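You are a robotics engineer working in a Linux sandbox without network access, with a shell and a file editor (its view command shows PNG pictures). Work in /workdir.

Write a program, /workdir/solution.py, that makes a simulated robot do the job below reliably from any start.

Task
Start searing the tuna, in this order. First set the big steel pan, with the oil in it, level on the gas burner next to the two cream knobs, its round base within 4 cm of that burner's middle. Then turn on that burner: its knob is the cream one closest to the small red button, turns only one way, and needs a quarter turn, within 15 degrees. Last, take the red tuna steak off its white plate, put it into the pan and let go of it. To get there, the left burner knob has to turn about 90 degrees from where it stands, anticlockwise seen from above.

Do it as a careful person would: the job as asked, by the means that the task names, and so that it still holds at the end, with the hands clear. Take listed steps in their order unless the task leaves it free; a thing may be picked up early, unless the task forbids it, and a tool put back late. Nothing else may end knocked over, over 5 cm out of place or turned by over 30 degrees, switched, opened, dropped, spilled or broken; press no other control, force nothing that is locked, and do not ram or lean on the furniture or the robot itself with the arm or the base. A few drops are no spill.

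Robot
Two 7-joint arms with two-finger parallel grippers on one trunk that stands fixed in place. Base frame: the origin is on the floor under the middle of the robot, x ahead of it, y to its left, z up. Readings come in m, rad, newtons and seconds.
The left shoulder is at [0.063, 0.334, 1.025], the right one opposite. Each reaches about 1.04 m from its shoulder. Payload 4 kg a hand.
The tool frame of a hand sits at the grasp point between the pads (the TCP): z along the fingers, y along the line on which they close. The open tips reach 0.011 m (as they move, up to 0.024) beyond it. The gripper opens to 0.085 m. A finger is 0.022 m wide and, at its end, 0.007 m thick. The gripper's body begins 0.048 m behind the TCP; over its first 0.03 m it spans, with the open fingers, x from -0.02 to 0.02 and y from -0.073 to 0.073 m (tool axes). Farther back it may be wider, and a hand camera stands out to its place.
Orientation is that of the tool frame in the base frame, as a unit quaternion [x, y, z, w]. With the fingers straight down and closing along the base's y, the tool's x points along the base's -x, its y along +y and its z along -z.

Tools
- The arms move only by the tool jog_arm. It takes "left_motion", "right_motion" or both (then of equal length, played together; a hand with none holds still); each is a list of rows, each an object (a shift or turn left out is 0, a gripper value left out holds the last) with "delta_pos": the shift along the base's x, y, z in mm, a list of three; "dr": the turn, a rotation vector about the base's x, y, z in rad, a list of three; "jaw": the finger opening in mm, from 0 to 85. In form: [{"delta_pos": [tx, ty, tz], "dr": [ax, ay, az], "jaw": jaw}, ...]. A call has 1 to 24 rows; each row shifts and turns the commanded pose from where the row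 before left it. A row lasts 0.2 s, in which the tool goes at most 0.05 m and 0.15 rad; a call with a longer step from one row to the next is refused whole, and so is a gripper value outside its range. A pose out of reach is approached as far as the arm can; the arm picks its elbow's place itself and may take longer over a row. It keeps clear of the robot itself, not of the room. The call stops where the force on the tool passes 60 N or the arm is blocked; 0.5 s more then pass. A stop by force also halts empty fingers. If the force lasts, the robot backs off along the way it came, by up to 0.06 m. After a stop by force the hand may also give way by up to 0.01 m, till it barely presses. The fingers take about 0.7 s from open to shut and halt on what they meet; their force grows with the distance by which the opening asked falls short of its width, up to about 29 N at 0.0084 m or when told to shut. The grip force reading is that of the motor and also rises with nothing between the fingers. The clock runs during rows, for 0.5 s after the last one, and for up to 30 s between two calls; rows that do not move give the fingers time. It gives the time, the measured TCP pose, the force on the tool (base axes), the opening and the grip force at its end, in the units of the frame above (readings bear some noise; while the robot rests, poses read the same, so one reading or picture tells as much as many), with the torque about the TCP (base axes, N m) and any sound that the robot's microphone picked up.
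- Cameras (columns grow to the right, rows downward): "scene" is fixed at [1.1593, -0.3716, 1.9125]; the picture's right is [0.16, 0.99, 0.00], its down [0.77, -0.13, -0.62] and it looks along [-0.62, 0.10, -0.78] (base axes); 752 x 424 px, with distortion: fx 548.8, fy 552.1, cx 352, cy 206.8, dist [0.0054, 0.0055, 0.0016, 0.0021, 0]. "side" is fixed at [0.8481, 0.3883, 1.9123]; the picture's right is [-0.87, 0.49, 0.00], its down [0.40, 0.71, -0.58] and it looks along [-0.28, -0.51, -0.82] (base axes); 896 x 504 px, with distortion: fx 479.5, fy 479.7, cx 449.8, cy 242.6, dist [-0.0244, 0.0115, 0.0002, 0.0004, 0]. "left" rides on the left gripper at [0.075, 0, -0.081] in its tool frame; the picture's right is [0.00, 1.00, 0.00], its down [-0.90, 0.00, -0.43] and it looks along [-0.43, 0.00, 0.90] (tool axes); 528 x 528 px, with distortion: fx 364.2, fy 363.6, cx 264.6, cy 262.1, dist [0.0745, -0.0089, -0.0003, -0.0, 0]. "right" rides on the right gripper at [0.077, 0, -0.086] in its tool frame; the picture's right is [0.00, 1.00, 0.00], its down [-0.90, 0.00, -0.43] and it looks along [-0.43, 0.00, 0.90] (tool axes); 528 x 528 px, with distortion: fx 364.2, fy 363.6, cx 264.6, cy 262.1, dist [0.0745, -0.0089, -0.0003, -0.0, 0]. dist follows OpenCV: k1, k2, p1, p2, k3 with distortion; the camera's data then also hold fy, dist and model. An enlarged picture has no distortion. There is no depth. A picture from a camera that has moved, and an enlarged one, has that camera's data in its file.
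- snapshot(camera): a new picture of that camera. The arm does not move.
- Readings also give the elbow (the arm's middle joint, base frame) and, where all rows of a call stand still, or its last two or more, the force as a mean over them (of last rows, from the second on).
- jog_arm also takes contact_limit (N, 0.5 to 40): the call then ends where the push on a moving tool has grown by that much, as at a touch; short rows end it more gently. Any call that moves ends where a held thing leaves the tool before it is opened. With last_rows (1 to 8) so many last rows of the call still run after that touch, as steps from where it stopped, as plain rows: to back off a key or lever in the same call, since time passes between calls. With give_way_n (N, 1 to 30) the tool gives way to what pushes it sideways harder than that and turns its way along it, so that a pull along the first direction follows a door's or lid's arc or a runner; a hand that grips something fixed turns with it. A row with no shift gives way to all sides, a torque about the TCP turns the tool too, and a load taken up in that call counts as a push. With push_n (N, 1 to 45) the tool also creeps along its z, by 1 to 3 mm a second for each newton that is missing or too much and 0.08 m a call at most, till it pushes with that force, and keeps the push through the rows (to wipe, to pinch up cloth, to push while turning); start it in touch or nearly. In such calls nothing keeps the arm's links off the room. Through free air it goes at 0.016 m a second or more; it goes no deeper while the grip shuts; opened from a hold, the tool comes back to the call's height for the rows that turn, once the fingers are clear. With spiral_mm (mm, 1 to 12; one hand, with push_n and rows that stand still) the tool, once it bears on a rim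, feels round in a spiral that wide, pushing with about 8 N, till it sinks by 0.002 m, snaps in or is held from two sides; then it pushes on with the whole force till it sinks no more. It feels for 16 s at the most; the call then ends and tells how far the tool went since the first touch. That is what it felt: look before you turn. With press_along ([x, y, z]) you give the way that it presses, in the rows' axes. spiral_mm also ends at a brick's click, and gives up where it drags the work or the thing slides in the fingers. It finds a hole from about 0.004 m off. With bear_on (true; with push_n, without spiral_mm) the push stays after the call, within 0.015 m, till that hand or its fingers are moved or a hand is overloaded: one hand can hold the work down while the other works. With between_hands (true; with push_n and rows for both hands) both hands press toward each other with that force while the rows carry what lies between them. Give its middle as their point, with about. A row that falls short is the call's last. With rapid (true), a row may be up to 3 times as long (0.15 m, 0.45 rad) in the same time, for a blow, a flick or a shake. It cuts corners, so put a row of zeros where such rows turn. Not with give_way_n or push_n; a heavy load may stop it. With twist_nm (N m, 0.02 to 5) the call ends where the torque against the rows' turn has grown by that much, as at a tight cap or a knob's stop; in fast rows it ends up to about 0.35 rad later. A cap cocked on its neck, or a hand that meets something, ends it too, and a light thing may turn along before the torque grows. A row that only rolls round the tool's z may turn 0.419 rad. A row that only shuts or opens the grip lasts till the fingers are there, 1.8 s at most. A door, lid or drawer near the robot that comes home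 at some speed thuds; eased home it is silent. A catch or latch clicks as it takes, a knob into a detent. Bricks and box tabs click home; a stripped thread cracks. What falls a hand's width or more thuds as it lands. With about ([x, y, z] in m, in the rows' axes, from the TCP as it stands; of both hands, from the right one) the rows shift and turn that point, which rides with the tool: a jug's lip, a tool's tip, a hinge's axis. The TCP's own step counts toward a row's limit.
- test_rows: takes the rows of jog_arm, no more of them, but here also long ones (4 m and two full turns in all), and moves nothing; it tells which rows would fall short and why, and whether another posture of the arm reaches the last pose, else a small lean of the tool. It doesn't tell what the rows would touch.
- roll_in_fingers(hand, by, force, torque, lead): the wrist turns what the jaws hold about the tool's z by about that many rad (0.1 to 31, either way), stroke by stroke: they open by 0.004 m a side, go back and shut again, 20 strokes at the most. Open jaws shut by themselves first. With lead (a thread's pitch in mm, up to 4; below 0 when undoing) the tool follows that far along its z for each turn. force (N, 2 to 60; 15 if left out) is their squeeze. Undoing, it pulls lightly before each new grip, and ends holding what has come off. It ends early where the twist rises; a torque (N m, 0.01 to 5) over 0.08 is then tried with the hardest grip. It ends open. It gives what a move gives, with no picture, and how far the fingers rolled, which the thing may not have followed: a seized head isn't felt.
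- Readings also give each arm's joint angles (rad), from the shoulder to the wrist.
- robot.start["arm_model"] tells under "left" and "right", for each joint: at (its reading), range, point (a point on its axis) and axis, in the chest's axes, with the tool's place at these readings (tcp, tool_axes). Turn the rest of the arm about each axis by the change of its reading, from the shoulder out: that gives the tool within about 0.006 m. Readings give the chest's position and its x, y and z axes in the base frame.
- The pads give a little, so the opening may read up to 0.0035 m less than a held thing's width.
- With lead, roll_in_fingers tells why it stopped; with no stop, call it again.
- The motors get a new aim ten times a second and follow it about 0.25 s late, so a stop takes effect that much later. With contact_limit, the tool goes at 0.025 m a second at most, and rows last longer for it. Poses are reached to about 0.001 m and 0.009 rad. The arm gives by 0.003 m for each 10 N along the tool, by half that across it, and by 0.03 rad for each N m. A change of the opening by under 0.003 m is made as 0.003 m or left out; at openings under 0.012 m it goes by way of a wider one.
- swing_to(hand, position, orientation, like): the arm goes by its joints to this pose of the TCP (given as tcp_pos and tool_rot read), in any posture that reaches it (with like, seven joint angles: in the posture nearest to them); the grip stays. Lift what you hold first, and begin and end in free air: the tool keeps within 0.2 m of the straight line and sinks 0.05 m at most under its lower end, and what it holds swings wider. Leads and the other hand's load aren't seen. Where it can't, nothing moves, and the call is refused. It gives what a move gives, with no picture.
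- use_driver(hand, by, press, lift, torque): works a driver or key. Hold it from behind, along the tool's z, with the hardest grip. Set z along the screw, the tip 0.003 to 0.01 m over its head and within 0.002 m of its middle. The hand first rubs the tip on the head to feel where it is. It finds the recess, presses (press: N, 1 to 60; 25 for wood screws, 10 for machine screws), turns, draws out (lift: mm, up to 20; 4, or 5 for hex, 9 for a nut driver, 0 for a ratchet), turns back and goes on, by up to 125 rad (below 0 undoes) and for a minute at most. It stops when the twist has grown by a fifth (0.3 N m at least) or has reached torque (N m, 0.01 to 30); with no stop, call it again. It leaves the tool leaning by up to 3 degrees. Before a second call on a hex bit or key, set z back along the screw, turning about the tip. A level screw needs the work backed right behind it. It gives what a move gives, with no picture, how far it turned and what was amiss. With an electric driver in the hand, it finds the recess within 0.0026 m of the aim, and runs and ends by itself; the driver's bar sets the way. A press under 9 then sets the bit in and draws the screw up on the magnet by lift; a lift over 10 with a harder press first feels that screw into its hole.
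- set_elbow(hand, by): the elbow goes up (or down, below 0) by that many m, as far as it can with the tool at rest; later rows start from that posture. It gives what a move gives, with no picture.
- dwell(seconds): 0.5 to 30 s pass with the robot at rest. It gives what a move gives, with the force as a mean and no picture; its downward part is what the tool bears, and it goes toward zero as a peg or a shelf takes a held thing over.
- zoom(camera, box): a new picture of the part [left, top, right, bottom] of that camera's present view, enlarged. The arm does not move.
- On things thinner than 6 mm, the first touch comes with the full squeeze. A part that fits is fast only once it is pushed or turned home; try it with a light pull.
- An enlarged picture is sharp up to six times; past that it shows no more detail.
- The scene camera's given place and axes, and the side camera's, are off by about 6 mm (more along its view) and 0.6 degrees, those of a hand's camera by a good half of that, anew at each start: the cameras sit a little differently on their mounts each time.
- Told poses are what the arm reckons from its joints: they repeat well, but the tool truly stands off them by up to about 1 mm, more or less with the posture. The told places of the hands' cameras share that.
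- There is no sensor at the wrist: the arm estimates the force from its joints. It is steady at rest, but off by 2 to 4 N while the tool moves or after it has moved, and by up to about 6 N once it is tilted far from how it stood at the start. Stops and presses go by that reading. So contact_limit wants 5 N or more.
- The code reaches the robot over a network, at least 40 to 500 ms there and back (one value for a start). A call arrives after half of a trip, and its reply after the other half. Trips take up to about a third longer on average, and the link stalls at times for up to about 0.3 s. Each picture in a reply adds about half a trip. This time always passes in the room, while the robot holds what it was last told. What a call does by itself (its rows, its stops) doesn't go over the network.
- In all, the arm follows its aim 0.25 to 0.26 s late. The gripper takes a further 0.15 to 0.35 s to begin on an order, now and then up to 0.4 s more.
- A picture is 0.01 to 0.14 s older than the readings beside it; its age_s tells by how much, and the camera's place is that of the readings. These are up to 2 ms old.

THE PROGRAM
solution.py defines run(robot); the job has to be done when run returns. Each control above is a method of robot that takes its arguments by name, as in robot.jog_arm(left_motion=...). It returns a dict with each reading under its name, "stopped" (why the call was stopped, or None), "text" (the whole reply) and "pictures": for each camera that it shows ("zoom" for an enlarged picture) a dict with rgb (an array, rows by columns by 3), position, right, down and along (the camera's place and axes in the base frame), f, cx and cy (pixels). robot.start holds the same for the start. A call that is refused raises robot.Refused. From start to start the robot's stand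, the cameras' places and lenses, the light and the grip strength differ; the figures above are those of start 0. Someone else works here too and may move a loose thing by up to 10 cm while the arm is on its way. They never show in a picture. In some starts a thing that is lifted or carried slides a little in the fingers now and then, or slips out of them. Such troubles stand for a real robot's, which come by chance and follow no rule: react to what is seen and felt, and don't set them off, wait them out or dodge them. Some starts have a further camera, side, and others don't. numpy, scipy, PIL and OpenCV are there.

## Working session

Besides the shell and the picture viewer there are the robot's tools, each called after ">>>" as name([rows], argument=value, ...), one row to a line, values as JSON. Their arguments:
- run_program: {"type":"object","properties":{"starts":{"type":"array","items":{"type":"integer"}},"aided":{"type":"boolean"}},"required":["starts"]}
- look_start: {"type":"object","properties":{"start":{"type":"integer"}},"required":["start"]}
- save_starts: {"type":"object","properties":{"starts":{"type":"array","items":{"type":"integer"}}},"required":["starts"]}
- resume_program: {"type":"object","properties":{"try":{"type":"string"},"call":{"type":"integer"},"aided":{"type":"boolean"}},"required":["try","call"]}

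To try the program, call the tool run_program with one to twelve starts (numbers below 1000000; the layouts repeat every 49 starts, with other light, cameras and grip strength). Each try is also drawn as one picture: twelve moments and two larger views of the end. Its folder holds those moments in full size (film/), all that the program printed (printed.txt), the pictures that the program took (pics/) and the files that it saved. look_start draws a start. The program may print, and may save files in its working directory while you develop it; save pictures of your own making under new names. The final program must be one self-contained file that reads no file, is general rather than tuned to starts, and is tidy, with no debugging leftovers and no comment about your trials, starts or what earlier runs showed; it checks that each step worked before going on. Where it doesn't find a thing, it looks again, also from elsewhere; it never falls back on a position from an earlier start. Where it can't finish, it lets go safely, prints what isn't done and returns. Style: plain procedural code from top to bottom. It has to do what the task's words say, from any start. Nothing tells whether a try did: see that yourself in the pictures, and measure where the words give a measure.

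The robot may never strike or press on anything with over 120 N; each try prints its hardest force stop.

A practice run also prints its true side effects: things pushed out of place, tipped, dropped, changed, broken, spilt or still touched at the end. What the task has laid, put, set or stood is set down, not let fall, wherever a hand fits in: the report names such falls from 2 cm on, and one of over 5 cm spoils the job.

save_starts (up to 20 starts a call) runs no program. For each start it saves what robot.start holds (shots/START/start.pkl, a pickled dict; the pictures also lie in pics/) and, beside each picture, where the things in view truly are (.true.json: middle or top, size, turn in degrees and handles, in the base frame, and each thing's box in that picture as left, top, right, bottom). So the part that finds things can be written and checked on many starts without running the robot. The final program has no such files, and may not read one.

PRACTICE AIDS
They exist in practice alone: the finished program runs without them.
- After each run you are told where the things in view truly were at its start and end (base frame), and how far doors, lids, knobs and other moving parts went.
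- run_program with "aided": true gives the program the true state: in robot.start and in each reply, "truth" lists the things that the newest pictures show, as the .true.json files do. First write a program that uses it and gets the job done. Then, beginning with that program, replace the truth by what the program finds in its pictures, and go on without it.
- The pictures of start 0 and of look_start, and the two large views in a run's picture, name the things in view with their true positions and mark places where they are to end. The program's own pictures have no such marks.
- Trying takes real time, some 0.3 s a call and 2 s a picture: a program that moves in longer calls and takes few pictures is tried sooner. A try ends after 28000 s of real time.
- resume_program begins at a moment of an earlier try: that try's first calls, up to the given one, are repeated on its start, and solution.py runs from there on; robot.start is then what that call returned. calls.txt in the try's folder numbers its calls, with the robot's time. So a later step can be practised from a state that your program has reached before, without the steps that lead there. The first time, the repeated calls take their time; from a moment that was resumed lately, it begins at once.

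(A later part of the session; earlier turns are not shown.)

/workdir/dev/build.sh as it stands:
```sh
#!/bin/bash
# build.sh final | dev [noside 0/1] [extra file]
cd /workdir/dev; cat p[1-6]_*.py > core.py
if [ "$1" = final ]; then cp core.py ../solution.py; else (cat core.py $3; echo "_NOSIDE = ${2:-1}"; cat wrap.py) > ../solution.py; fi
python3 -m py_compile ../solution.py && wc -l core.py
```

>>> run_program(starts=[683222,5017,5002,5011,5014])

```text
start 683222: the program ran to its end; ended at 145 s after 77 calls; force stops 0; side effects: none; picture: runs/026_start683222/film.png
truly, at the start (base frame, m): saute pan middle [0.457, -0.406, 0.993], turned -142.0 degrees; left burner top [0.543, -0.087, 0.932], turned -90.0 degrees; left burner knob middle [0.605, 0.125, 0.926], turned to 0.0 degrees (shut 0.0, open 180.0); tuna steak middle [0.571, 0.335, 0.928]; saute pan top [0.535, -0.345, 0.935], turned -90.0 degrees; right burner knob middle [0.485, 0.125, 0.926], turned to 0.0 degrees (shut 0.0, open 180.0); burner grate middle [0.543, -0.087, 0.92], turned -89.0 degrees; drip bowl middle [0.543, -0.087, 0.893], turned -90.0 degrees; burner grate middle [0.543, -0.371, 0.92], turned -90.0 degrees; peppered tuna plate middle [0.565, 0.335, 0.922], turned -70.0 degrees
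truly, at the end (base frame, m): saute pan middle [0.471, -0.154, 0.993], turned -142.0 degrees; left burner top [0.543, -0.087, 0.932], turned -90.0 degrees; left burner knob middle [0.605, 0.125, 0.926], turned to 89.9 degrees (shut 0.0, open 180.0); tuna steak middle [0.543, -0.093, 0.949]; saute pan top [0.549, -0.093, 0.935], turned -90.0 degrees; burner grate middle [0.543, -0.087, 0.92], turned -89.0 degrees; drip bowl middle [0.543, -0.087, 0.893], turned -90.0 degrees; right burner knob middle [0.485, 0.125, 0.926], turned to 0.0 degrees (shut 0.0, open 180.0); burner grate middle [0.543, -0.371, 0.92], turned -90.0 degrees; drip bowl middle [0.543, -0.371, 0.893], turned -90.0 degrees; pilot igniter button middle [0.692, 0.125, 0.923], slid to -0.0 (shut 0.0, open 0.005); tongs middle [0.79, -0.035, 0.925], turned -86.0 degrees
truly, parts that move: left burner knob turns from 0 (shut) to 180 (open) degrees: 0 at the start, 0 to 89.9 on the way, 89.9 at the end; right burner knob turns from 0 (shut) to 180 (open) degrees: 0 at the start, 0 to 0 on the way, 0 at the end; pilot igniter button slides from 0 (shut) to 5 (open) mm: -0 at the start, -0 to -0 on the way, -0 at the end; timer dial turns from 0 (shut) to 240 (open) degrees: 0 at the start, 0 to 0 on the way, 0 at the end; timer start button slides from 0 (shut) to 2 (open) mm: -0 at the start, -0 to -0 on the way, -0 at the end; top island drawer slides from 0 (shut) to 475 (open) mm: 0 at the start, 0 to 0 on the way, 0 at the end; oven mode dial turns from 0 (shut) to 270 (open) degrees: 0 at the start, 0 to 0 on the way, 0 at the end
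Done: the tuna lies in the pan on the lit burner.

start 5017: the program ran to its end; ended at 137 s after 77 calls; force stops 0; side effects: none; picture: runs/026_start5017/film.png
truly, at the start (base frame, m): saute pan middle [0.358, -0.356, 0.993], turned -142.0 degrees; left burner top [0.443, -0.037, 0.932], turned -90.0 degrees; left burner knob middle [0.505, 0.175, 0.926], turned to 0.0 degrees (shut 0.0, open 180.0); tuna steak middle [0.471, 0.385, 0.928]; saute pan top [0.435, -0.295, 0.935], turned -90.0 degrees; right burner knob middle [0.385, 0.175, 0.926], turned to 0.0 degrees (shut 0.0, open 180.0); burner grate middle [0.443, -0.037, 0.92], turned -89.0 degrees; burner grate middle [0.443, -0.321, 0.92], turned -90.0 degrees; drip bowl middle [0.443, -0.037, 0.893], turned -90.0 degrees; drip bowl middle [0.443, -0.321, 0.893], turned -90.0 degrees; pilot igniter button middle [0.592, 0.175, 0.923], slid to -0.0 (shut 0.0, open 0.005); peppered tuna plate middle [0.465, 0.385, 0.922], turned -70.0 degrees
truly, at the end (base frame, m): saute pan middle [0.366, -0.103, 0.993], turned -142.0 degrees; left burner top [0.443, -0.037, 0.932], turned -90.0 degrees; left burner knob middle [0.505, 0.175, 0.926], turned to 89.8 degrees (shut 0.0, open 180.0); tuna steak middle [0.437, -0.039, 0.949]; saute pan top [0.444, -0.042, 0.935], turned -90.0 degrees; burner grate middle [0.443, -0.037, 0.92], turned -89.0 degrees; burner grate middle [0.443, -0.321, 0.92], turned -90.0 degrees; drip bowl middle [0.443, -0.037, 0.893], turned -90.0 degrees; right burner knob middle [0.385, 0.175, 0.926], turned to 0.0 degrees (shut 0.0, open 180.0); drip bowl middle [0.443, -0.321, 0.893], turned -90.0 degrees; pilot igniter button middle [0.592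, 0.175, 0.923], slid to -0.0 (shut 0.0, open 0.005); tongs middle [0.69, 0.015, 0.925], turned -86.0 degrees
truly, parts that move: left burner knob turns from 0 (shut) to 180 (open) degrees: 0 at the start, 0 to 89.8 on the way, 89.8 at the end; right burner knob turns from 0 (shut) to 180 (open) degrees: 0 at the start, 0 to 0 on the way, 0 at the end; pilot igniter button slides from 0 (shut) to 5 (open) mm: -0 at the start, -0 to -0 on the way, -0 at the end; timer dial turns from 0 (shut) to 240 (open) degrees: 0 at the start, 0 to 0 on the way, 0 at the end; timer start button slides from 0 (shut) to 2 (open) mm: -0 at the start, -0 to -0 on the way, -0 at the end
Done: the tuna lies in the pan on the lit burner.

start 5002: the program ran to its end; ended at 138 s after 79 calls; force stops 0; side effects: none; picture: runs/026_start5002/film.png
truly, at the start (base frame, m): saute pan middle [0.408, -0.356, 0.993], turned -142.0 degrees; left burner top [0.493, -0.037, 0.932], turned -90.0 degrees; left burner knob middle [0.555, 0.175, 0.926], turned to 0.0 degrees (shut 0.0, open 180.0); tuna steak middle [0.521, 0.385, 0.928]; saute pan top [0.485, -0.295, 0.935], turned -90.0 degrees; right burner knob middle [0.435, 0.175, 0.926], turned to 0.0 degrees (shut 0.0, open 180.0); burner grate middle [0.493, -0.037, 0.92], turned -89.0 degrees; drip bowl middle [0.493, -0.037, 0.893], turned -90.0 degrees; burner grate middle [0.493, -0.321, 0.92], turned -90.0 degrees; drip bowl middle [0.493, -0.321, 0.893], turned -90.0 degrees; peppered tuna plate middle [0.515, 0.385, 0.922], turned -70.0 degrees
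truly, at the end (base frame, m): saute pan middle [0.421, -0.104, 0.993], turned -141.0 degrees; left burner top [0.493, -0.037, 0.932], turned -90.0 degrees; left burner knob middle [0.555, 0.175, 0.926], turned to 90.0 degrees (shut 0.0, open 180.0); tuna steak middle [0.495, -0.041, 0.949]; saute pan top [0.497, -0.042, 0.935], turned -89.0 degrees; burner grate middle [0.493, -0.037, 0.92], turned -89.0 degrees; drip bowl middle [0.493, -0.037, 0.893], turned -90.0 degrees; right burner knob middle [0.435, 0.175, 0.926], turned to 0.0 degrees (shut 0.0, open 180.0); burner grate middle [0.493, -0.321, 0.92], turned -90.0 degrees; drip bowl middle [0.493, -0.321, 0.893], turned -90.0 degrees; pilot igniter button middle [0.642, 0.175, 0.923], slid to -0.0 (shut 0.0, open 0.005); tongs middle [0.74, 0.015, 0.925], turned -86.0 degrees
truly, parts that move: left burner knob turns from 0 (shut) to 180 (open) degrees: 0 at the start, 0 to 90 on the way, 90 at the end; right burner knob turns from 0 (shut) to 180 (open) degrees: 0 at the start, 0 to 0 on the way, 0 at the end; pilot igniter button slides from 0 (shut) to 5 (open) mm: -0 at the start, -0 to -0 on the way, -0 at the end; timer dial turns from 0 (shut) to 240 (open) degrees: 0 at the start, 0 to 0 on the way, 0 at the end; timer start button slides from 0 (shut) to 2 (open) mm: -0 at the start, -0 to -0 on the way, -0 at the end
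Done: the tuna lies in the pan on the lit burner.

start 5011: the program ran to its end; ended at 142 s after 77 calls; force stops 0; side effects: none; picture: runs/026_start5011/film.png
truly, at the start (base frame, m): saute pan middle [0.358, -0.356, 0.993], turned -142.0 degrees; left burner top [0.443, -0.037, 0.932], turned -90.0 degrees; left burner knob middle [0.505, 0.175, 0.926], turned to 0.0 degrees (shut 0.0, open 180.0); tuna steak middle [0.471, 0.385, 0.928]; saute pan top [0.435, -0.295, 0.935], turned -90.0 degrees; right burner knob middle [0.385, 0.175, 0.926], turned to 0.0 degrees (shut 0.0, open 180.0); burner grate middle [0.443, -0.037, 0.92], turned -89.0 degrees; drip bowl middle [0.443, -0.037, 0.893], turned -90.0 degrees; burner grate middle [0.443, -0.321, 0.92], turned -90.0 degrees; pilot igniter button middle [0.592, 0.175, 0.923], slid to -0.0 (shut 0.0, open 0.005); peppered tuna plate middle [0.465, 0.385, 0.922], turned -70.0 degrees; drip bowl middle [0.443, -0.321, 0.893], turned -90.0 degrees
truly, at the end (base frame, m): saute pan middle [0.365, -0.102, 0.993], turned -142.0 degrees; left burner top [0.443, -0.037, 0.932], turned -90.0 degrees; left burner knob middle [0.505, 0.175, 0.926], turned to 90.1 degrees (shut 0.0, open 180.0); tuna steak middle [0.44, -0.039, 0.949]; saute pan top [0.442, -0.04, 0.935], turned -90.0 degrees; burner grate middle [0.443, -0.037, 0.92], turned -89.0 degrees; burner grate middle [0.443, -0.321, 0.92], turned -90.0 degrees; drip bowl middle [0.443, -0.037, 0.893], turned -90.0 degrees; right burner knob middle [0.385, 0.175, 0.926], turned to 0.0 degrees (shut 0.0, open 180.0); drip bowl middle [0.443, -0.321, 0.893], turned -90.0 degrees; pilot igniter button middle [0.592,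 0.175, 0.923], slid to -0.0 (shut 0.0, open 0.005); tongs middle [0.69, 0.015, 0.925], turned -86.0 degrees
truly, parts that move: left burner knob turns from 0 (shut) to 180 (open) degrees: 0 at the start, 0 to 90.1 on the way, 90.1 at the end; right burner knob turns from 0 (shut) to 180 (open) degrees: 0 at the start, 0 to 0 on the way, 0 at the end; pilot igniter button slides from 0 (shut) to 5 (open) mm: -0 at the start, -0 to -0 on the way, -0 at the end; timer dial turns from 0 (shut) to 240 (open) degrees: 0 at the start, 0 to 0 on the way, 0 at the end; timer start button slides from 0 (shut) to 2 (open) mm: -0 at the start, -0 to -0 on the way, -0 at the end
Done: the tuna lies in the pan on the lit burner.

start 5014: the program ran to its end; ended at 130 s after 79 calls; force stops 0; side effects: none; picture: runs/026_start5014/film.png
truly, at the start (base frame, m): saute pan middle [0.408, -0.356, 0.993], turned -142.0 degrees; left burner top [0.493, -0.037, 0.932], turned -90.0 degrees; left burner knob middle [0.555, 0.175, 0.926], turned to 0.0 degrees (shut 0.0, open 180.0); tuna steak middle [0.521, 0.385, 0.928]; saute pan top [0.485, -0.295, 0.935], turned -90.0 degrees; right burner knob middle [0.435, 0.175, 0.926], turned to 0.0 degrees (shut 0.0, open 180.0); burner grate middle [0.493, -0.037, 0.92], turned -89.0 degrees; drip bowl middle [0.493, -0.037, 0.893], turned -90.0 degrees; burner grate middle [0.493, -0.321, 0.92], turned -90.0 degrees; drip bowl middle [0.493, -0.321, 0.893], turned -90.0 degrees; peppered tuna plate middle [0.515, 0.385, 0.922], turned -70.0 degrees; pilot igniter button middle [0.642, 0.175, 0.923], slid to -0.0 (shut 0.0, open 0.005)
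truly, at the end (base frame, m): saute pan middle [0.418, -0.101, 0.993], turned -143.0 degrees; left burner top [0.493, -0.037, 0.932], turned -90.0 degrees; left burner knob middle [0.555, 0.175, 0.926], turned to 90.1 degrees (shut 0.0, open 180.0); tuna steak middle [0.49, -0.04, 0.949]; saute pan top [0.496, -0.042, 0.935], turned -91.0 degrees; burner grate middle [0.493, -0.037, 0.92], turned -89.0 degrees; drip bowl middle [0.493, -0.037, 0.893], turned -90.0 degrees; right burner knob middle [0.435, 0.175, 0.926], turned to 0.0 degrees (shut 0.0, open 180.0); burner grate middle [0.493, -0.321, 0.92], turned -90.0 degrees; drip bowl middle [0.493, -0.321, 0.893], turned -90.0 degrees; pilot igniter button middle [0.642, 0.175, 0.923], slid to -0.0 (shut 0.0, open 0.005); tongs middle [0.74, 0.015, 0.925], turned -86.0 degrees
truly, parts that move: left burner knob turns from 0 (shut) to 180 (open) degrees: 0 at the start, 0 to 90.1 on the way, 90.1 at the end; right burner knob turns from 0 (shut) to 180 (open) degrees: 0 at the start, 0 to 0 on the way, 0 at the end; pilot igniter button slides from 0 (shut) to 5 (open) mm: -0 at the start, -0 to -0 on the way, -0 at the end; timer dial turns from 0 (shut) to 240 (open) degrees: 0 at the start, 0 to 0 on the way, 0 at the end; timer start button slides from 0 (shut) to 2 (open) mm: -0 at the start, -0 to -0 on the way, -0 at the end; oven mode dial turns from 0 (shut) to 270 (open) degrees: 0 at the start, 0 to 0 on the way, 0 at the end
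Done: the tuna lies in the pan on the lit burner.
```

```bash
cd /workdir/dev; ./build.sh final; cd ..; awk 'length>120' solution.py; grep -n "open(\|pickle\|truth\|print(\|imwrite\|import " solution.py; grep -n "#" solution.py | grep -v -- "-----" | cut -c1-140; md5sum solution.py
```

```text
930 core.py
6:import cv2
7:import numpy as np
8:from scipy import ndimage
9:from scipy.optimize import least_squares
10:from scipy.spatial.transform import Rotation
924:        print("The robot refused a call:", refusal)
926:        print("Not done: " + "; ".join(steps))
930:        print("Done: the tuna lies in the pan on the lit burner.")
16:# The robot.
20:EASY_REACH = 0.68  # from the shoulder to the wrist
24:CLEAR_SIGHT = np.array([-0.26, 0.0, 0.966])  # tool axes: the middle of the view that the fingers leave free
26:# The kitchen's things. Heights are over the counter, the pan's over its own foot.
29:PAN_RADIUS = 0.136  # to the middle of the rim
34:PAN_BALANCE = 0.02  # how far its weight lies off the middle, toward the long handle
35:HANDLE_LINE = np.array([[0.165, 0.068], [0.21, 0.088], [0.27, 0.106], [0.35, 0.119]])  # (radius, height)
41:OUTLINE_HEIGHT = 0.021  # of the outline that the steak shows from above, over its underside
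43:# The way of working.
44:TRAVEL_HEIGHT = 0.15  # of the TCP over the counter: clear of the pan's rim
47:STEAK_SPAN = 0.084  # the most that the open fingers are to straddle
48:STEAK_SQUEEZE = 7.0  # N
49:STEAK_LEAN = 50 * DEG  # the hand leans with the hanging steak, so that it doesn't swivel out of the fingers
50:CARRY_BEARING = -75 * DEG  # of the held lobe: this keeps the leaning wrist away from the shoulder
527:            if gap(rim, guess) > 0.035:  # it may have been moved meanwhile
598:        # A little away from the knob, which leaves the gripper room to turn it.
615:    # A pan that leans on something has its rim too high, and the two views then disagree.
660:        # Of the two ways to take the bar, use the one that keeps the wrist in the middle of its range.
690:        # The steak's middle lies where the two lines of sight cross.
833:    # The hand keeps a little of its lean, for the sake of its reach, and stops with its fingertips over the oil.
896:            # A steak that was lost on the way may have struck the knob.
2ab99f1dd3090965ccf427dbfb13d3ff  solution.py
```

>>> run_program(starts=[49000,98001,147002,196003,245004,294005,343030,392037,441044,490027,539034,588041])

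```text
start 49000: the program ran to its end; ended at 125 s after 79 calls; force stops 0; side effects: none; picture: runs/027_start49000/film.png
truly, at the start (base frame, m): saute pan middle [0.457, -0.456, 0.993], turned -142.0 degrees; left burner top [0.543, -0.137, 0.932], turned -90.0 degrees; left burner knob middle [0.605, 0.075, 0.926], turned to 0.0 degrees (shut 0.0, open 180.0); tuna steak middle [0.571, 0.285, 0.928]; saute pan top [0.535, -0.395, 0.935], turned -90.0 degrees; right burner knob middle [0.485, 0.075, 0.926], turned to 0.0 degrees (shut 0.0, open 180.0); burner grate middle [0.543, -0.137, 0.92], turned -89.0 degrees; peppered tuna plate middle [0.565, 0.285, 0.922], turned -70.0 degrees; drip bowl middle [0.543, -0.137, 0.893], turned -90.0 degrees
truly, at the end (base frame, m): saute pan middle [0.468, -0.204, 0.993], turned -141.0 degrees; left burner top [0.543, -0.137, 0.932], turned -90.0 degrees; left burner knob middle [0.605, 0.075, 0.926], turned to 89.1 degrees (shut 0.0, open 180.0); tuna steak middle [0.541, -0.142, 0.949]; saute pan top [0.545, -0.143, 0.935], turned -89.0 degrees; burner grate middle [0.543, -0.137, 0.92], turned -89.0 degrees; drip bowl middle [0.543, -0.137, 0.893], turned -90.0 degrees; right burner knob middle [0.485, 0.075, 0.926], turned to 0.0 degrees (shut 0.0, open 180.0); burner grate middle [0.543, -0.421, 0.92], turned -90.0 degrees; pilot igniter button middle [0.692, 0.075, 0.923], slid to -0.0 (shut 0.0, open 0.005); drip bowl middle [0.543, -0.421, 0.893], turned -90.0 degrees; tongs middle [0.79, -0.085, 0.925], turned -86.0 degrees
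truly, parts that move: left burner knob turns from 0 (shut) to 180 (open) degrees: 0 at the start, 0 to 89.1 on the way, 89.1 at the end; right burner knob turns from 0 (shut) to 180 (open) degrees: 0 at the start, 0 to 0 on the way, 0 at the end; pilot igniter button slides from 0 (shut) to 5 (open) mm: -0 at the start, -0 to -0 on the way, -0 at the end; timer dial turns from 0 (shut) to 240 (open) degrees: 0 at the start, 0 to 0 on the way, 0 at the end; timer start button slides from 0 (shut) to 2 (open) mm: -0 at the start, -0 to -0 on the way, -0 at the end; top island drawer slides from 0 (shut) to 475 (open) mm: 0 at the start, 0 to 0 on the way, 0 at the end; oven mode dial turns from 0 (shut) to 270 (open) degrees: 0 at the start, 0 to 0 on the way, 0 at the end
Done: the tuna lies in the pan on the lit burner.

start 98001: the program ran to its end; ended at 133 s after 79 calls; force stops 0; side effects: none; picture: runs/027_start98001/film.png
truly, at the start (base frame, m): saute pan middle [0.358, -0.356, 0.993], turned -142.0 degrees; left burner top [0.443, -0.037, 0.932], turned -90.0 degrees; left burner knob middle [0.505, 0.175, 0.926], turned to 0.0 degrees (shut 0.0, open 180.0); tuna steak middle [0.471, 0.385, 0.928]; saute pan top [0.435, -0.295, 0.935], turned -90.0 degrees; right burner knob middle [0.385, 0.175, 0.926], turned to 0.0 degrees (shut 0.0, open 180.0); burner grate middle [0.443, -0.037, 0.92], turned -89.0 degrees; drip bowl middle [0.443, -0.037, 0.893], turned -90.0 degrees; burner grate middle [0.443, -0.321, 0.92], turned -90.0 degrees; pilot igniter button middle [0.592, 0.175, 0.923], slid to -0.0 (shut 0.0, open 0.005); drip bowl middle [0.443, -0.321, 0.893], turned -90.0 degrees; peppered tuna plate middle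 [0.465, 0.385, 0.922], turned -70.0 degrees
truly, at the end (base frame, m): saute pan middle [0.364, -0.102, 0.993], turned -143.0 degrees; left burner top [0.443, -0.037, 0.932], turned -90.0 degrees; left burner knob middle [0.505, 0.175, 0.926], turned to 90.4 degrees (shut 0.0, open 180.0); tuna steak middle [0.435, -0.039, 0.949]; saute pan top [0.442, -0.042, 0.935], turned -91.0 degrees; burner grate middle [0.443, -0.037, 0.92], turned -89.0 degrees; burner grate middle [0.443, -0.321, 0.92], turned -90.0 degrees; drip bowl middle [0.443, -0.037, 0.893], turned -90.0 degrees; right burner knob middle [0.385, 0.175, 0.926], turned to 0.0 degrees (shut 0.0, open 180.0); drip bowl middle [0.443, -0.321, 0.893], turned -90.0 degrees; pilot igniter button middle [0.592, 0.175, 0.923], slid to -0.0 (shut 0.0, open 0.005); tongs middle [0.69, 0.015, 0.925], turned -86.0 degrees
truly, parts that move: left burner knob turns from 0 (shut) to 180 (open) degrees: 0 at the start, 0 to 90.4 on the way, 90.4 at the end; right burner knob turns from 0 (shut) to 180 (open) degrees: 0 at the start, 0 to 0 on the way, 0 at the end; pilot igniter button slides from 0 (shut) to 5 (open) mm: -0 at the start, -0 to -0 on the way, -0 at the end; timer dial turns from 0 (shut) to 240 (open) degrees: 0 at the start, 0 to 0 on the way, 0 at the end; timer start button slides from 0 (shut) to 2 (open) mm: -0 at the start, -0 to -0 on the way, -0 at the end
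Done: the tuna lies in the pan on the lit burner.

start 147002: the program ran to its end; ended at 138 s after 80 calls; force stops 0; side effects: none; picture: runs/027_start147002/film.png
truly, at the start (base frame, m): saute pan middle [0.357, -0.406, 0.993], turned -142.0 degrees; left burner top [0.443, -0.087, 0.932], turned -90.0 degrees; left burner knob middle [0.505, 0.125, 0.926], turned to 0.0 degrees (shut 0.0, open 180.0); tuna steak middle [0.471, 0.335, 0.928]; saute pan top [0.435, -0.345, 0.935], turned -90.0 degrees; burner grate middle [0.443, -0.087, 0.92], turned -89.0 degrees; right burner knob middle [0.385, 0.125, 0.926], turned to 0.0 degrees (shut 0.0, open 180.0); drip bowl middle [0.443, -0.087, 0.893], turned -90.0 degrees; burner grate middle [0.443, -0.371, 0.92], turned -90.0 degrees; pilot igniter button middle [0.592, 0.125, 0.923], slid to -0.0 (shut 0.0, open 0.005); peppered tuna plate middle [0.465, 0.335, 0.922], turned -70.0 degrees; drip bowl middle [0.443, -0.371, 0.893], turned -90.0 degrees
truly, at the end (base frame, m): saute pan middle [0.368, -0.153, 0.993], turned -142.0 degrees; left burner top [0.443, -0.087, 0.932], turned -90.0 degrees; left burner knob middle [0.505, 0.125, 0.926], turned to 88.9 degrees (shut 0.0, open 180.0); tuna steak middle [0.439, -0.09, 0.949]; saute pan top [0.445, -0.092, 0.935], turned -90.0 degrees; burner grate middle [0.443, -0.087, 0.92], turned -89.0 degrees; burner grate middle [0.443, -0.371, 0.92], turned -90.0 degrees; right burner knob middle [0.385, 0.125, 0.926], turned to 0.0 degrees (shut 0.0, open 180.0); drip bowl middle [0.443, -0.371, 0.893], turned -90.0 degrees; pilot igniter button middle [0.592, 0.125, 0.923], slid to -0.0 (shut 0.0, open 0.005); tongs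 middle [0.69, -0.035, 0.925], turned -86.0 degrees
truly, parts that move: left burner knob turns from 0 (shut) to 180 (open) degrees: 0 at the start, 0 to 88.9 on the way, 88.9 at the end; right burner knob turns from 0 (shut) to 180 (open) degrees: 0 at the start, 0 to 0 on the way, 0 at the end; pilot igniter button slides from 0 (shut) to 5 (open) mm: -0 at the start, -0 to -0 on the way, -0 at the end; timer dial turns from 0 (shut) to 240 (open) degrees: 0 at the start, 0 to 0 on the way, 0 at the end; timer start button slides from 0 (shut) to 2 (open) mm: -0 at the start, -0 to -0 on the way, -0 at the end
Done: the tuna lies in the pan on the lit burner.

start 196003: the program ran to its end; ended at 152 s after 80 calls; force stops 0; side effects: none; picture: runs/027_start196003/film.png
truly, at the start (base frame, m): saute pan middle [0.457, -0.406, 0.993], turned -142.0 degrees; left burner top [0.543, -0.087, 0.932], turned -90.0 degrees; left burner knob middle [0.605, 0.125, 0.926], turned to 0.0 degrees (shut 0.0, open 180.0); tuna steak middle [0.571, 0.335, 0.928]; saute pan top [0.535, -0.345, 0.935], turned -90.0 degrees; right burner knob middle [0.485, 0.125, 0.926], turned to 0.0 degrees (shut 0.0, open 180.0); burner grate middle [0.543, -0.087, 0.92], turned -89.0 degrees; drip bowl middle [0.543, -0.087, 0.893], turned -90.0 degrees; burner grate middle [0.543, -0.371, 0.92], turned -90.0 degrees; peppered tuna plate middle [0.565, 0.335, 0.922], turned -70.0 degrees
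truly, at the end (base frame, m): saute pan middle [0.468, -0.154, 0.993], turned -142.0 degrees; left burner top [0.543, -0.087, 0.932], turned -90.0 degrees; left burner knob middle [0.605, 0.125, 0.926], turned to 89.6 degrees (shut 0.0, open 180.0); tuna steak middle [0.541, -0.092, 0.949]; saute pan top [0.546, -0.093, 0.935], turned -90.0 degrees; burner grate middle [0.543, -0.087, 0.92], turned -89.0 degrees; drip bowl middle [0.543, -0.087, 0.893], turned -90.0 degrees; right burner knob middle [0.485, 0.125, 0.926], turned to 0.0 degrees (shut 0.0, open 180.0); burner grate middle [0.543, -0.371, 0.92], turned -90.0 degrees; drip bowl middle [0.543, -0.371, 0.893], turned -90.0 degrees; pilot igniter button middle [0.692, 0.125, 0.923], slid to -0.0 (shut 0.0, open 0.005); tongs middle [0.79, -0.035, 0.925], turned -86.0 degrees
truly, parts that move: left burner knob turns from 0 (shut) to 180 (open) degrees: 0 at the start, 0 to 89.6 on the way, 89.6 at the end; right burner knob turns from 0 (shut) to 180 (open) degrees: 0 at the start, 0 to 0 on the way, 0 at the end; pilot igniter button slides from 0 (shut) to 5 (open) mm: -0 at the start, -0 to -0 on the way, -0 at the end; timer dial turns from 0 (shut) to 240 (open) degrees: 0 at the start, 0 to 0 on the way, 0 at the end; timer start button slides from 0 (shut) to 2 (open) mm: -0 at the start, -0 to -0 on the way, -0 at the end; top island drawer slides from 0 (shut) to 475 (open) mm: 0 at the start, 0 to 0 on the way, 0 at the end; oven mode dial turns from 0 (shut) to 270 (open) degrees: 0 at the start, 0 to 0 on the way, 0 at the end
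Done: the tuna lies in the pan on the lit burner.

start 245004: the program ran to its end; ended at 139 s after 79 calls; force stops 0; side effects: none; picture: runs/027_start245004/film.png
truly, at the start (base frame, m): saute pan middle [0.408, -0.356, 0.993], turned -142.0 degrees; left burner top [0.493, -0.037, 0.932], turned -90.0 degrees; left burner knob middle [0.555, 0.175, 0.926], turned to 0.0 degrees (shut 0.0, open 180.0); tuna steak middle [0.521, 0.385, 0.928]; saute pan top [0.485, -0.295, 0.935], turned -90.0 degrees; right burner knob middle [0.435, 0.175, 0.926], turned to 0.0 degrees (shut 0.0, open 180.0); burner grate middle [0.493, -0.037, 0.92], turned -89.0 degrees; drip bowl middle [0.493, -0.037, 0.893], turned -90.0 degrees; burner grate middle [0.493, -0.321, 0.92], turned -90.0 degrees; drip bowl middle [0.493, -0.321, 0.893], turned -90.0 degrees
truly, at the end (base frame, m): saute pan middle [0.414, -0.103, 0.993], turned -142.0 degrees; left burner top [0.493, -0.037, 0.932], turned -90.0 degrees; left burner knob middle [0.555, 0.175, 0.926], turned to 90.0 degrees (shut 0.0, open 180.0); tuna steak middle [0.484, -0.04, 0.949]; saute pan top [0.491, -0.042, 0.935], turned -90.0 degrees; burner grate middle [0.493, -0.037, 0.92], turned -89.0 degrees; drip bowl middle [0.493, -0.037, 0.893], turned -90.0 degrees; right burner knob middle [0.435, 0.175, 0.926], turned to 0.0 degrees (shut 0.0, open 180.0); burner grate middle [0.493, -0.321, 0.92], turned -90.0 degrees; drip bowl middle [0.493, -0.321, 0.893], turned -90.0 degrees; pilot igniter button middle [0.642, 0.175, 0.923], slid to -0.0 (shut 0.0, open 0.005); tongs middle [0.74, 0.015, 0.925], turned -86.0 degrees
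truly, parts that move: left burner knob turns from 0 (shut) to 180 (open) degrees: 0 at the start, 0 to 90 on the way, 90 at the end; right burner knob turns from 0 (shut) to 180 (open) degrees: 0 at the start, 0 to 0 on the way, 0 at the end; pilot igniter button slides from 0 (shut) to 5 (open) mm: -0 at the start, -0 to -0 on the way, -0 at the end; timer dial turns from 0 (shut) to 240 (open) degrees: 0 at the start, 0 to 0 on the way, 0 at the end; timer start button slides from 0 (shut) to 2 (open) mm: -0 at the start, -0 to -0 on the way, -0 at the end
Done: the tuna lies in the pan on the lit burner.

start 294005: the program ran to its end; ended at 132 s after 79 calls; force stops 0; side effects: none; picture: runs/027_start294005/film.png
truly, at the start (base frame, m): saute pan middle [0.407, -0.406, 0.993], turned -142.0 degrees; left burner top [0.493, -0.087, 0.932], turned -90.0 degrees; left burner knob middle [0.555, 0.125, 0.926], turned to 0.0 degrees (shut 0.0, open 180.0); tuna steak middle [0.521, 0.335, 0.928]; saute pan top [0.485, -0.345, 0.935], turned -90.0 degrees; right burner knob middle [0.435, 0.125, 0.926], turned to 0.0 degrees (shut 0.0, open 180.0); burner grate middle [0.493, -0.087, 0.92], turned -89.0 degrees; drip bowl middle [0.493, -0.087, 0.893], turned -90.0 degrees; burner grate middle [0.493, -0.371, 0.92], turned -90.0 degrees; peppered tuna plate middle [0.515, 0.335, 0.922], turned -70.0 degrees; drip bowl middle [0.493, -0.371, 0.893], turned -90.0 degrees
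truly, at the end (base frame, m): saute pan middle [0.417, -0.153, 0.993], turned -142.0 degrees; left burner top [0.493, -0.087, 0.932], turned -90.0 degrees; left burner knob middle [0.555, 0.125, 0.926], turned to 89.9 degrees (shut 0.0, open 180.0); tuna steak middle [0.49, -0.091, 0.949]; saute pan top [0.494, -0.092, 0.935], turned -90.0 degrees; burner grate middle [0.493, -0.087, 0.92], turned -89.0 degrees; drip bowl middle [0.493, -0.087, 0.893], turned -90.0 degrees; right burner knob middle [0.435, 0.125, 0.926], turned to 0.0 degrees (shut 0.0, open 180.0); burner grate middle [0.493, -0.371, 0.92], turned -90.0 degrees; drip bowl middle [0.493, -0.371, 0.893], turned -90.0 degrees; pilot igniter button middle [0.642, 0.125, 0.923], slid to -0.0 (shut 0.0, open 0.005); tongs middle [0.74, -0.035, 0.925], turned -86.0 degrees
truly, parts that move: left burner knob turns from 0 (shut) to 180 (open) degrees: 0 at the start, 0 to 89.9 on the way, 89.9 at the end; right burner knob turns from 0 (shut) to 180 (open) degrees: 0 at the start, 0 to 0 on the way, 0 at the end; pilot igniter button slides from 0 (shut) to 5 (open) mm: -0 at the start, -0 to -0 on the way, -0 at the end; timer dial turns from 0 (shut) to 240 (open) degrees: 0 at the start, 0 to 0 on the way, 0 at the end; timer start button slides from 0 (shut) to 2 (open) mm: -0 at the start, -0 to -0 on the way, -0 at the end
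Done: the tuna lies in the pan on the lit burner.

start 343030: the program ran to its end; ended at 131 s after 79 calls; force stops 0; side effects: none; picture: runs/027_start343030/film.png
truly, at the start (base frame, m): saute pan middle [0.357, -0.406, 0.993], turned -142.0 degrees; left burner top [0.443, -0.087, 0.932], turned -90.0 degrees; left burner knob middle [0.505, 0.125, 0.926], turned to 0.0 degrees (shut 0.0, open 180.0); tuna steak middle [0.471, 0.335, 0.928]; saute pan top [0.435, -0.345, 0.935], turned -90.0 degrees; right burner knob middle [0.385, 0.125, 0.926], turned to 0.0 degrees (shut 0.0, open 180.0); burner grate middle [0.443, -0.087, 0.92], turned -89.0 degrees; drip bowl middle [0.443, -0.087, 0.893], turned -90.0 degrees; burner grate middle [0.443, -0.371, 0.92], turned -90.0 degrees; peppered tuna plate middle [0.465, 0.335, 0.922], turned -70.0 degrees; pilot igniter button middle [0.592, 0.125, 0.923], slid to -0.0 (shut 0.0, open 0.005); drip bowl middle [0.443, -0.371, 0.893], turned -90.0 degrees
truly, at the end (base frame, m): saute pan middle [0.366, -0.153, 0.993], turned -142.0 degrees; left burner top [0.443, -0.087, 0.932], turned -90.0 degrees; left burner knob middle [0.505, 0.125, 0.926], turned to 89.9 degrees (shut 0.0, open 180.0); tuna steak middle [0.436, -0.09, 0.949]; saute pan top [0.443, -0.092, 0.935], turned -90.0 degrees; burner grate middle [0.443, -0.087, 0.92], turned -89.0 degrees; drip bowl middle [0.443, -0.087, 0.893], turned -90.0 degrees; burner grate middle [0.443, -0.371, 0.92], turned -90.0 degrees; right burner knob middle [0.385, 0.125, 0.926], turned to 0.0 degrees (shut 0.0, open 180.0); drip bowl middle [0.443, -0.371, 0.893], turned -90.0 degrees; pilot igniter button middle [0.592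, 0.125, 0.923], slid to -0.0 (shut 0.0, open 0.005); tongs middle [0.69, -0.035, 0.925], turned -86.0 degrees
truly, parts that move: left burner knob turns from 0 (shut) to 180 (open) degrees: 0 at the start, 0 to 89.9 on the way, 89.9 at the end; right burner knob turns from 0 (shut) to 180 (open) degrees: 0 at the start, 0 to 0 on the way, 0 at the end; pilot igniter button slides from 0 (shut) to 5 (open) mm: -0 at the start, -0 to -0 on the way, -0 at the end; timer dial turns from 0 (shut) to 240 (open) degrees: 0 at the start, 0 to 0 on the way, 0 at the end; timer start button slides from 0 (shut) to 2 (open) mm: -0 at the start, -0 to -0 on the way, -0 at the end
Done: the tuna lies in the pan on the lit burner.

start 392037: the program ran to its end; ended at 155 s after 79 calls; force stops 0; side effects: none; picture: runs/027_start392037/film.png
truly, at the start (base frame, m): saute pan middle [0.407, -0.406, 0.993], turned -142.0 degrees; left burner top [0.493, -0.087, 0.932], turned -90.0 degrees; left burner knob middle [0.555, 0.125, 0.926], turned to 0.0 degrees (shut 0.0, open 180.0); tuna steak middle [0.521, 0.335, 0.928]; saute pan top [0.485, -0.345, 0.935], turned -90.0 degrees; right burner knob middle [0.435, 0.125, 0.926], turned to 0.0 degrees (shut 0.0, open 180.0); burner grate middle [0.493, -0.087, 0.92], turned -89.0 degrees; drip bowl middle [0.493, -0.087, 0.893], turned -90.0 degrees; burner grate middle [0.493, -0.371, 0.92], turned -90.0 degrees; drip bowl middle [0.493, -0.371, 0.893], turned -90.0 degrees; pilot igniter button middle [0.642, 0.125, 0.923], slid to -0.0 (shut 0.0, open 0.005); peppered tuna plate middle [0.515, 0.335, 0.922], turned -70.0 degrees
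truly, at the end (base frame, m): saute pan middle [0.415, -0.152, 0.993], turned -143.0 degrees; left burner top [0.493, -0.087, 0.932], turned -90.0 degrees; left burner knob middle [0.555, 0.125, 0.926], turned to 89.9 degrees (shut 0.0, open 180.0); tuna steak middle [0.49, -0.091, 0.949]; saute pan top [0.493, -0.092, 0.935], turned -91.0 degrees; burner grate middle [0.493, -0.087, 0.92], turned -89.0 degrees; drip bowl middle [0.493, -0.087, 0.893], turned -90.0 degrees; right burner knob middle [0.435, 0.125, 0.926], turned to 0.0 degrees (shut 0.0, open 180.0); burner grate middle [0.493, -0.371, 0.92], turned -90.0 degrees; drip bowl middle [0.493, -0.371, 0.893], turned -90.0 degrees; pilot igniter button middle [0.642, 0.125, 0.923], slid to -0.0 (shut 0.0, open 0.005); tongs middle [0.74, -0.035, 0.925], turned -86.0 degrees
truly, parts that move: left burner knob turns from 0 (shut) to 180 (open) degrees: 0 at the start, 0 to 89.9 on the way, 89.9 at the end; right burner knob turns from 0 (shut) to 180 (open) degrees: 0 at the start, 0 to 0 on the way, 0 at the end; pilot igniter button slides from 0 (shut) to 5 (open) mm: -0 at the start, -0 to -0 on the way, -0 at the end; timer dial turns from 0 (shut) to 240 (open) degrees: 0 at the start, 0 to 0 on the way, 0 at the end; timer start button slides from 0 (shut) to 2 (open) mm: -0 at the start, -0 to -0 on the way, -0 at the end; oven mode dial turns from 0 (shut) to 270 (open) degrees: 0 at the start, 0 to 0 on the way, 0 at the end
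Done: the tuna lies in the pan on the lit burner.

start 441044: the program ran to its end; ended at 152 s after 80 calls; force stops 0; side effects: none; picture: runs/027_start441044/film.png
truly, at the start (base frame, m): saute pan middle [0.407, -0.406, 0.993], turned -142.0 degrees; left burner top [0.493, -0.087, 0.932], turned -90.0 degrees; left burner knob middle [0.555, 0.125, 0.926], turned to 0.0 degrees (shut 0.0, open 180.0); tuna steak middle [0.521, 0.335, 0.928]; saute pan top [0.485, -0.345, 0.935], turned -90.0 degrees; right burner knob middle [0.435, 0.125, 0.926], turned to 0.0 degrees (shut 0.0, open 180.0); burner grate middle [0.493, -0.087, 0.92], turned -89.0 degrees; drip bowl middle [0.493, -0.087, 0.893], turned -90.0 degrees; pilot igniter button middle [0.642, 0.125, 0.923], slid to -0.0 (shut 0.0, open 0.005); peppered tuna plate middle [0.515, 0.335, 0.922], turned -70.0 degrees; burner grate middle [0.493, -0.371, 0.92], turned -90.0 degrees
truly, at the end (base frame, m): saute pan middle [0.418, -0.153, 0.993], turned -142.0 degrees; left burner top [0.493, -0.087, 0.932], turned -90.0 degrees; left burner knob middle [0.555, 0.125, 0.926], turned to 89.5 degrees (shut 0.0, open 180.0); tuna steak middle [0.49, -0.091, 0.949]; saute pan top [0.496, -0.092, 0.935], turned -90.0 degrees; burner grate middle [0.493, -0.087, 0.92], turned -89.0 degrees; drip bowl middle [0.493, -0.087, 0.893], turned -90.0 degrees; right burner knob middle [0.435, 0.125, 0.926], turned to 0.0 degrees (shut 0.0, open 180.0); burner grate middle [0.493, -0.371, 0.92], turned -90.0 degrees; drip bowl middle [0.493, -0.371, 0.893], turned -90.0 degrees; pilot igniter button middle [0.642, 0.125, 0.923], slid to -0.0 (shut 0.0, open 0.005); tongs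 middle [0.74, -0.035, 0.925], turned -86.0 degrees
truly, parts that move: left burner knob turns from 0 (shut) to 180 (open) degrees: 0 at the start, 0 to 89.5 on the way, 89.5 at the end; right burner knob turns from 0 (shut) to 180 (open) degrees: 0 at the start, 0 to 0 on the way, 0 at the end; pilot igniter button slides from 0 (shut) to 5 (open) mm: -0 at the start, -0 to -0 on the way, -0 at the end; timer dial turns from 0 (shut) to 240 (open) degrees: 0 at the start, 0 to 0 on the way, 0 at the end; timer start button slides from 0 (shut) to 2 (open) mm: -0 at the start, -0 to -0 on the way, -0 at the end; oven mode dial turns from 0 (shut) to 270 (open) degrees: 0 at the start, 0 to 0 on the way, 0 at the end
Done: the tuna lies in the pan on the lit burner.

start 490027: the program ran to its end; ended at 130 s after 79 calls; force stops 0; side effects: none; picture: runs/027_start490027/film.png
truly, at the start (base frame, m): saute pan middle [0.457, -0.406, 0.993], turned -142.0 degrees; left burner top [0.543, -0.087, 0.932], turned -90.0 degrees; left burner knob middle [0.605, 0.125, 0.926], turned to 0.0 degrees (shut 0.0, open 180.0); tuna steak middle [0.571, 0.335, 0.928]; saute pan top [0.535, -0.345, 0.935], turned -90.0 degrees; right burner knob middle [0.485, 0.125, 0.926], turned to 0.0 degrees (shut 0.0, open 180.0); burner grate middle [0.543, -0.087, 0.92], turned -89.0 degrees; drip bowl middle [0.543, -0.087, 0.893], turned -90.0 degrees; peppered tuna plate middle [0.565, 0.335, 0.922], turned -70.0 degrees; burner grate middle [0.543, -0.371, 0.92], turned -90.0 degrees
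truly, at the end (base frame, m): saute pan middle [0.463, -0.155, 0.993], turned -142.0 degrees; left burner top [0.543, -0.087, 0.932], turned -90.0 degrees; left burner knob middle [0.605, 0.125, 0.926], turned to 89.3 degrees (shut 0.0, open 180.0); tuna steak middle [0.535, -0.094, 0.949]; saute pan top [0.541, -0.094, 0.935], turned -90.0 degrees; burner grate middle [0.543, -0.087, 0.92], turned -89.0 degrees; drip bowl middle [0.543, -0.087, 0.893], turned -90.0 degrees; right burner knob middle [0.485, 0.125, 0.926], turned to 0.0 degrees (shut 0.0, open 180.0); burner grate middle [0.543, -0.371, 0.92], turned -90.0 degrees; drip bowl middle [0.543, -0.371, 0.893], turned -90.0 degrees; pilot igniter button middle [0.692, 0.125, 0.923], slid to -0.0 (shut 0.0, open 0.005); tongs middle [0.79, -0.035, 0.925], turned -86.0 degrees
truly, parts that move: left burner knob turns from 0 (shut) to 180 (open) degrees: 0 at the start, 0 to 89.3 on the way, 89.3 at the end; right burner knob turns from 0 (shut) to 180 (open) degrees: 0 at the start, 0 to 0 on the way, 0 at the end; pilot igniter button slides from 0 (shut) to 5 (open) mm: -0 at the start, -0 to -0 on the way, -0 at the end; timer dial turns from 0 (shut) to 240 (open) degrees: 0 at the start, 0 to 0 on the way, 0 at the end; timer start button slides from 0 (shut) to 2 (open) mm: -0 at the start, -0 to -0 on the way, -0 at the end; top island drawer slides from 0 (shut) to 475 (open) mm: 0 at the start, 0 to 0 on the way, 0 at the end; oven mode dial turns from 0 (shut) to 270 (open) degrees: 0 at the start, 0 to 0 on the way, 0 at the end
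Done: the tuna lies in the pan on the lit burner.

start 539034: the program ran to its end; ended at 142 s after 79 calls; force stops 0; side effects: none; picture: runs/027_start539034/film.png
truly, at the start (base frame, m): saute pan middle [0.357, -0.406, 0.993], turned -142.0 degrees; left burner top [0.443, -0.087, 0.932], turned -90.0 degrees; left burner knob middle [0.505, 0.125, 0.926], turned to 0.0 degrees (shut 0.0, open 180.0); tuna steak middle [0.471, 0.335, 0.928]; saute pan top [0.435, -0.345, 0.935], turned -90.0 degrees; right burner knob middle [0.385, 0.125, 0.926], turned to 0.0 degrees (shut 0.0, open 180.0); burner grate middle [0.443, -0.087, 0.92], turned -89.0 degrees; burner grate middle [0.443, -0.371, 0.92], turned -90.0 degrees; drip bowl middle [0.443, -0.087, 0.893], turned -90.0 degrees; pilot igniter button middle [0.592, 0.125, 0.923], slid to -0.0 (shut 0.0, open 0.005); peppered tuna plate middle [0.465, 0.335, 0.922], turned -70.0 degrees; drip bowl middle [0.443, -0.371, 0.893], turned -90.0 degrees
truly, at the end (base frame, m): saute pan middle [0.365, -0.153, 0.993], turned -142.0 degrees; left burner top [0.443, -0.087, 0.932], turned -90.0 degrees; left burner knob middle [0.505, 0.125, 0.926], turned to 90.1 degrees (shut 0.0, open 180.0); tuna steak middle [0.436, -0.092, 0.949]; saute pan top [0.443, -0.092, 0.935], turned -90.0 degrees; burner grate middle [0.443, -0.087, 0.92], turned -89.0 degrees; drip bowl middle [0.443, -0.087, 0.893], turned -90.0 degrees; burner grate middle [0.443, -0.371, 0.92], turned -90.0 degrees; right burner knob middle [0.385, 0.125, 0.926], turned to 0.0 degrees (shut 0.0, open 180.0); drip bowl middle [0.443, -0.371, 0.893], turned -90.0 degrees; pilot igniter button middle [0.592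, 0.125, 0.923], slid to -0.0 (shut 0.0, open 0.005); tongs middle [0.69, -0.035, 0.925], turned -86.0 degrees
truly, parts that move: left burner knob turns from 0 (shut) to 180 (open) degrees: 0 at the start, 0 to 90.1 on the way, 90.1 at the end; right burner knob turns from 0 (shut) to 180 (open) degrees: 0 at the start, 0 to 0 on the way, 0 at the end; pilot igniter button slides from 0 (shut) to 5 (open) mm: -0 at the start, -0 to -0 on the way, -0 at the end; timer dial turns from 0 (shut) to 240 (open) degrees: 0 at the start, 0 to 0 on the way, 0 at the end; timer start button slides from 0 (shut) to 2 (open) mm: -0 at the start, -0 to -0 on the way, -0 at the end
Done: the tuna lies in the pan on the lit burner.

start 588041: the program ran to its end; ended at 142 s after 79 calls; force stops 0; side effects: none; picture: runs/027_start588041/film.png
truly, at the start (base frame, m): saute pan middle [0.407, -0.406, 0.993], turned -142.0 degrees; left burner top [0.493, -0.087, 0.932], turned -90.0 degrees; left burner knob middle [0.555, 0.125, 0.926], turned to 0.0 degrees (shut 0.0, open 180.0); tuna steak middle [0.521, 0.335, 0.928]; saute pan top [0.485, -0.345, 0.935], turned -90.0 degrees; right burner knob middle [0.435, 0.125, 0.926], turned to 0.0 degrees (shut 0.0, open 180.0); burner grate middle [0.493, -0.087, 0.92], turned -89.0 degrees; drip bowl middle [0.493, -0.087, 0.893], turned -90.0 degrees; burner grate middle [0.493, -0.371, 0.92], turned -90.0 degrees; pilot igniter button middle [0.642, 0.125, 0.923], slid to -0.0 (shut 0.0, open 0.005); peppered tuna plate middle [0.515, 0.335, 0.922], turned -70.0 degrees; drip bowl middle [0.493, -0.371, 0.893], turned -90.0 degrees
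truly, at the end (base frame, m): saute pan middle [0.413, -0.151, 0.993], turned -142.0 degrees; left burner top [0.493, -0.087, 0.932], turned -90.0 degrees; left burner knob middle [0.555, 0.125, 0.926], turned to 89.9 degrees (shut 0.0, open 180.0); tuna steak middle [0.486, -0.088, 0.949]; saute pan top [0.49, -0.09, 0.935], turned -90.0 degrees; burner grate middle [0.493, -0.087, 0.92], turned -89.0 degrees; drip bowl middle [0.493, -0.087, 0.893], turned -90.0 degrees; right burner knob middle [0.435, 0.125, 0.926], turned to 0.0 degrees (shut 0.0, open 180.0); burner grate middle [0.493, -0.371, 0.92], turned -90.0 degrees; drip bowl middle [0.493, -0.371, 0.893], turned -90.0 degrees; pilot igniter button middle [0.642, 0.125, 0.923], slid to -0.0 (shut 0.0, open 0.005); tongs middle [0.74, -0.035, 0.925], turned -86.0 degrees
truly, parts that move: left burner knob turns from 0 (shut) to 180 (open) degrees: 0 at the start, 0 to 89.9 on the way, 89.9 at the end; right burner knob turns from 0 (shut) to 180 (open) degrees: 0 at the start, 0 to 0 on the way, 0 at the end; pilot igniter button slides from 0 (shut) to 5 (open) mm: -0 at the start, -0 to -0 on the way, -0 at the end; timer dial turns from 0 (shut) to 240 (open) degrees: 0 at the start, 0 to 0 on the way, 0 at the end; timer start button slides from 0 (shut) to 2 (open) mm: -0 at the start, -0 to -0 on the way, -0 at the end; oven mode dial turns from 0 (shut) to 270 (open) degrees: 0 at the start, 0 to 0 on the way, 0 at the end
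Done: the tuna lies in the pan on the lit burner.
```

```bash
cd /workdir && md5sum solution.py && wc -l solution.py && ls runs | tail -15 && ls runs/$(ls runs | tail -1) runs/$(ls runs | tail -1)/film && grep -n "open(\|truth\|imwrite\|pickle" solution.py
```

```text
2ab99f1dd3090965ccf427dbfb13d3ff  solution.py
930 solution.py
026_start5014
026_start5017
026_start683222
027_start147002
027_start196003
027_start245004
027_start294005
027_start343030
027_start392037
027_start441044
027_start49000
027_start490027
027_start539034
027_start588041
027_start98001
runs/027_start98001:
calls.txt
film
film.png
pics
printed.txt
solution.py

runs/027_start98001/film:
00_0s.png
01_14s.png
02_27s.png
03_32s.png
04_47s.png
05_61s.png
06_75s.png
07_88s.png
08_98s.png
09_110s.png
10_125s.png
11_133s.png
```

```bash
cd /workdir && python3 -c "
import glob
from PIL import Image, ImageDraw
ds=sorted(glob.glob('runs/027_*'))
W,H=600,400
m=Image.new('RGB',(W*3,H*4))
for i,d in enumerate(ds):
    f=sorted(glob.glob(d+'/film/11_*'))[0]
    im=Image.open(f).convert('RGB'); im.thumbnail((W,H))
    ImageDraw.Draw(im).text((5,20),d.split('_')[-1],fill=(255,255,0))
    m.paste(im,((i%3)*W,(i//3)*H))
m.save('dev/end027.png')
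"; for d in runs/027_*; do cmp -s $d/solution.py solution.py && echo "$d same: $(tail -1 $d/printed.txt)"; done
```

```text
runs/027_start147002 same: Done: the tuna lies in the pan on the lit burner.
runs/027_start196003 same: Done: the tuna lies in the pan on the lit burner.
runs/027_start245004 same: Done: the tuna lies in the pan on the lit burner.
runs/027_start294005 same: Done: the tuna lies in the pan on the lit burner.
runs/027_start343030 same: Done: the tuna lies in the pan on the lit burner.
runs/027_start392037 same: Done: the tuna lies in the pan on the lit burner.
runs/027_start441044 same: Done: the tuna lies in the pan on the lit burner.
runs/027_start49000 same: Done: the tuna lies in the pan on the lit burner.
runs/027_start490027 same: Done: the tuna lies in the pan on the lit burner.
runs/027_start539034 same: Done: the tuna lies in the pan on the lit burner.
runs/027_start588041 same: Done: the tuna lies in the pan on the lit burner.
runs/027_start98001 same: Done: the tuna lies in the pan on the lit burner.
```

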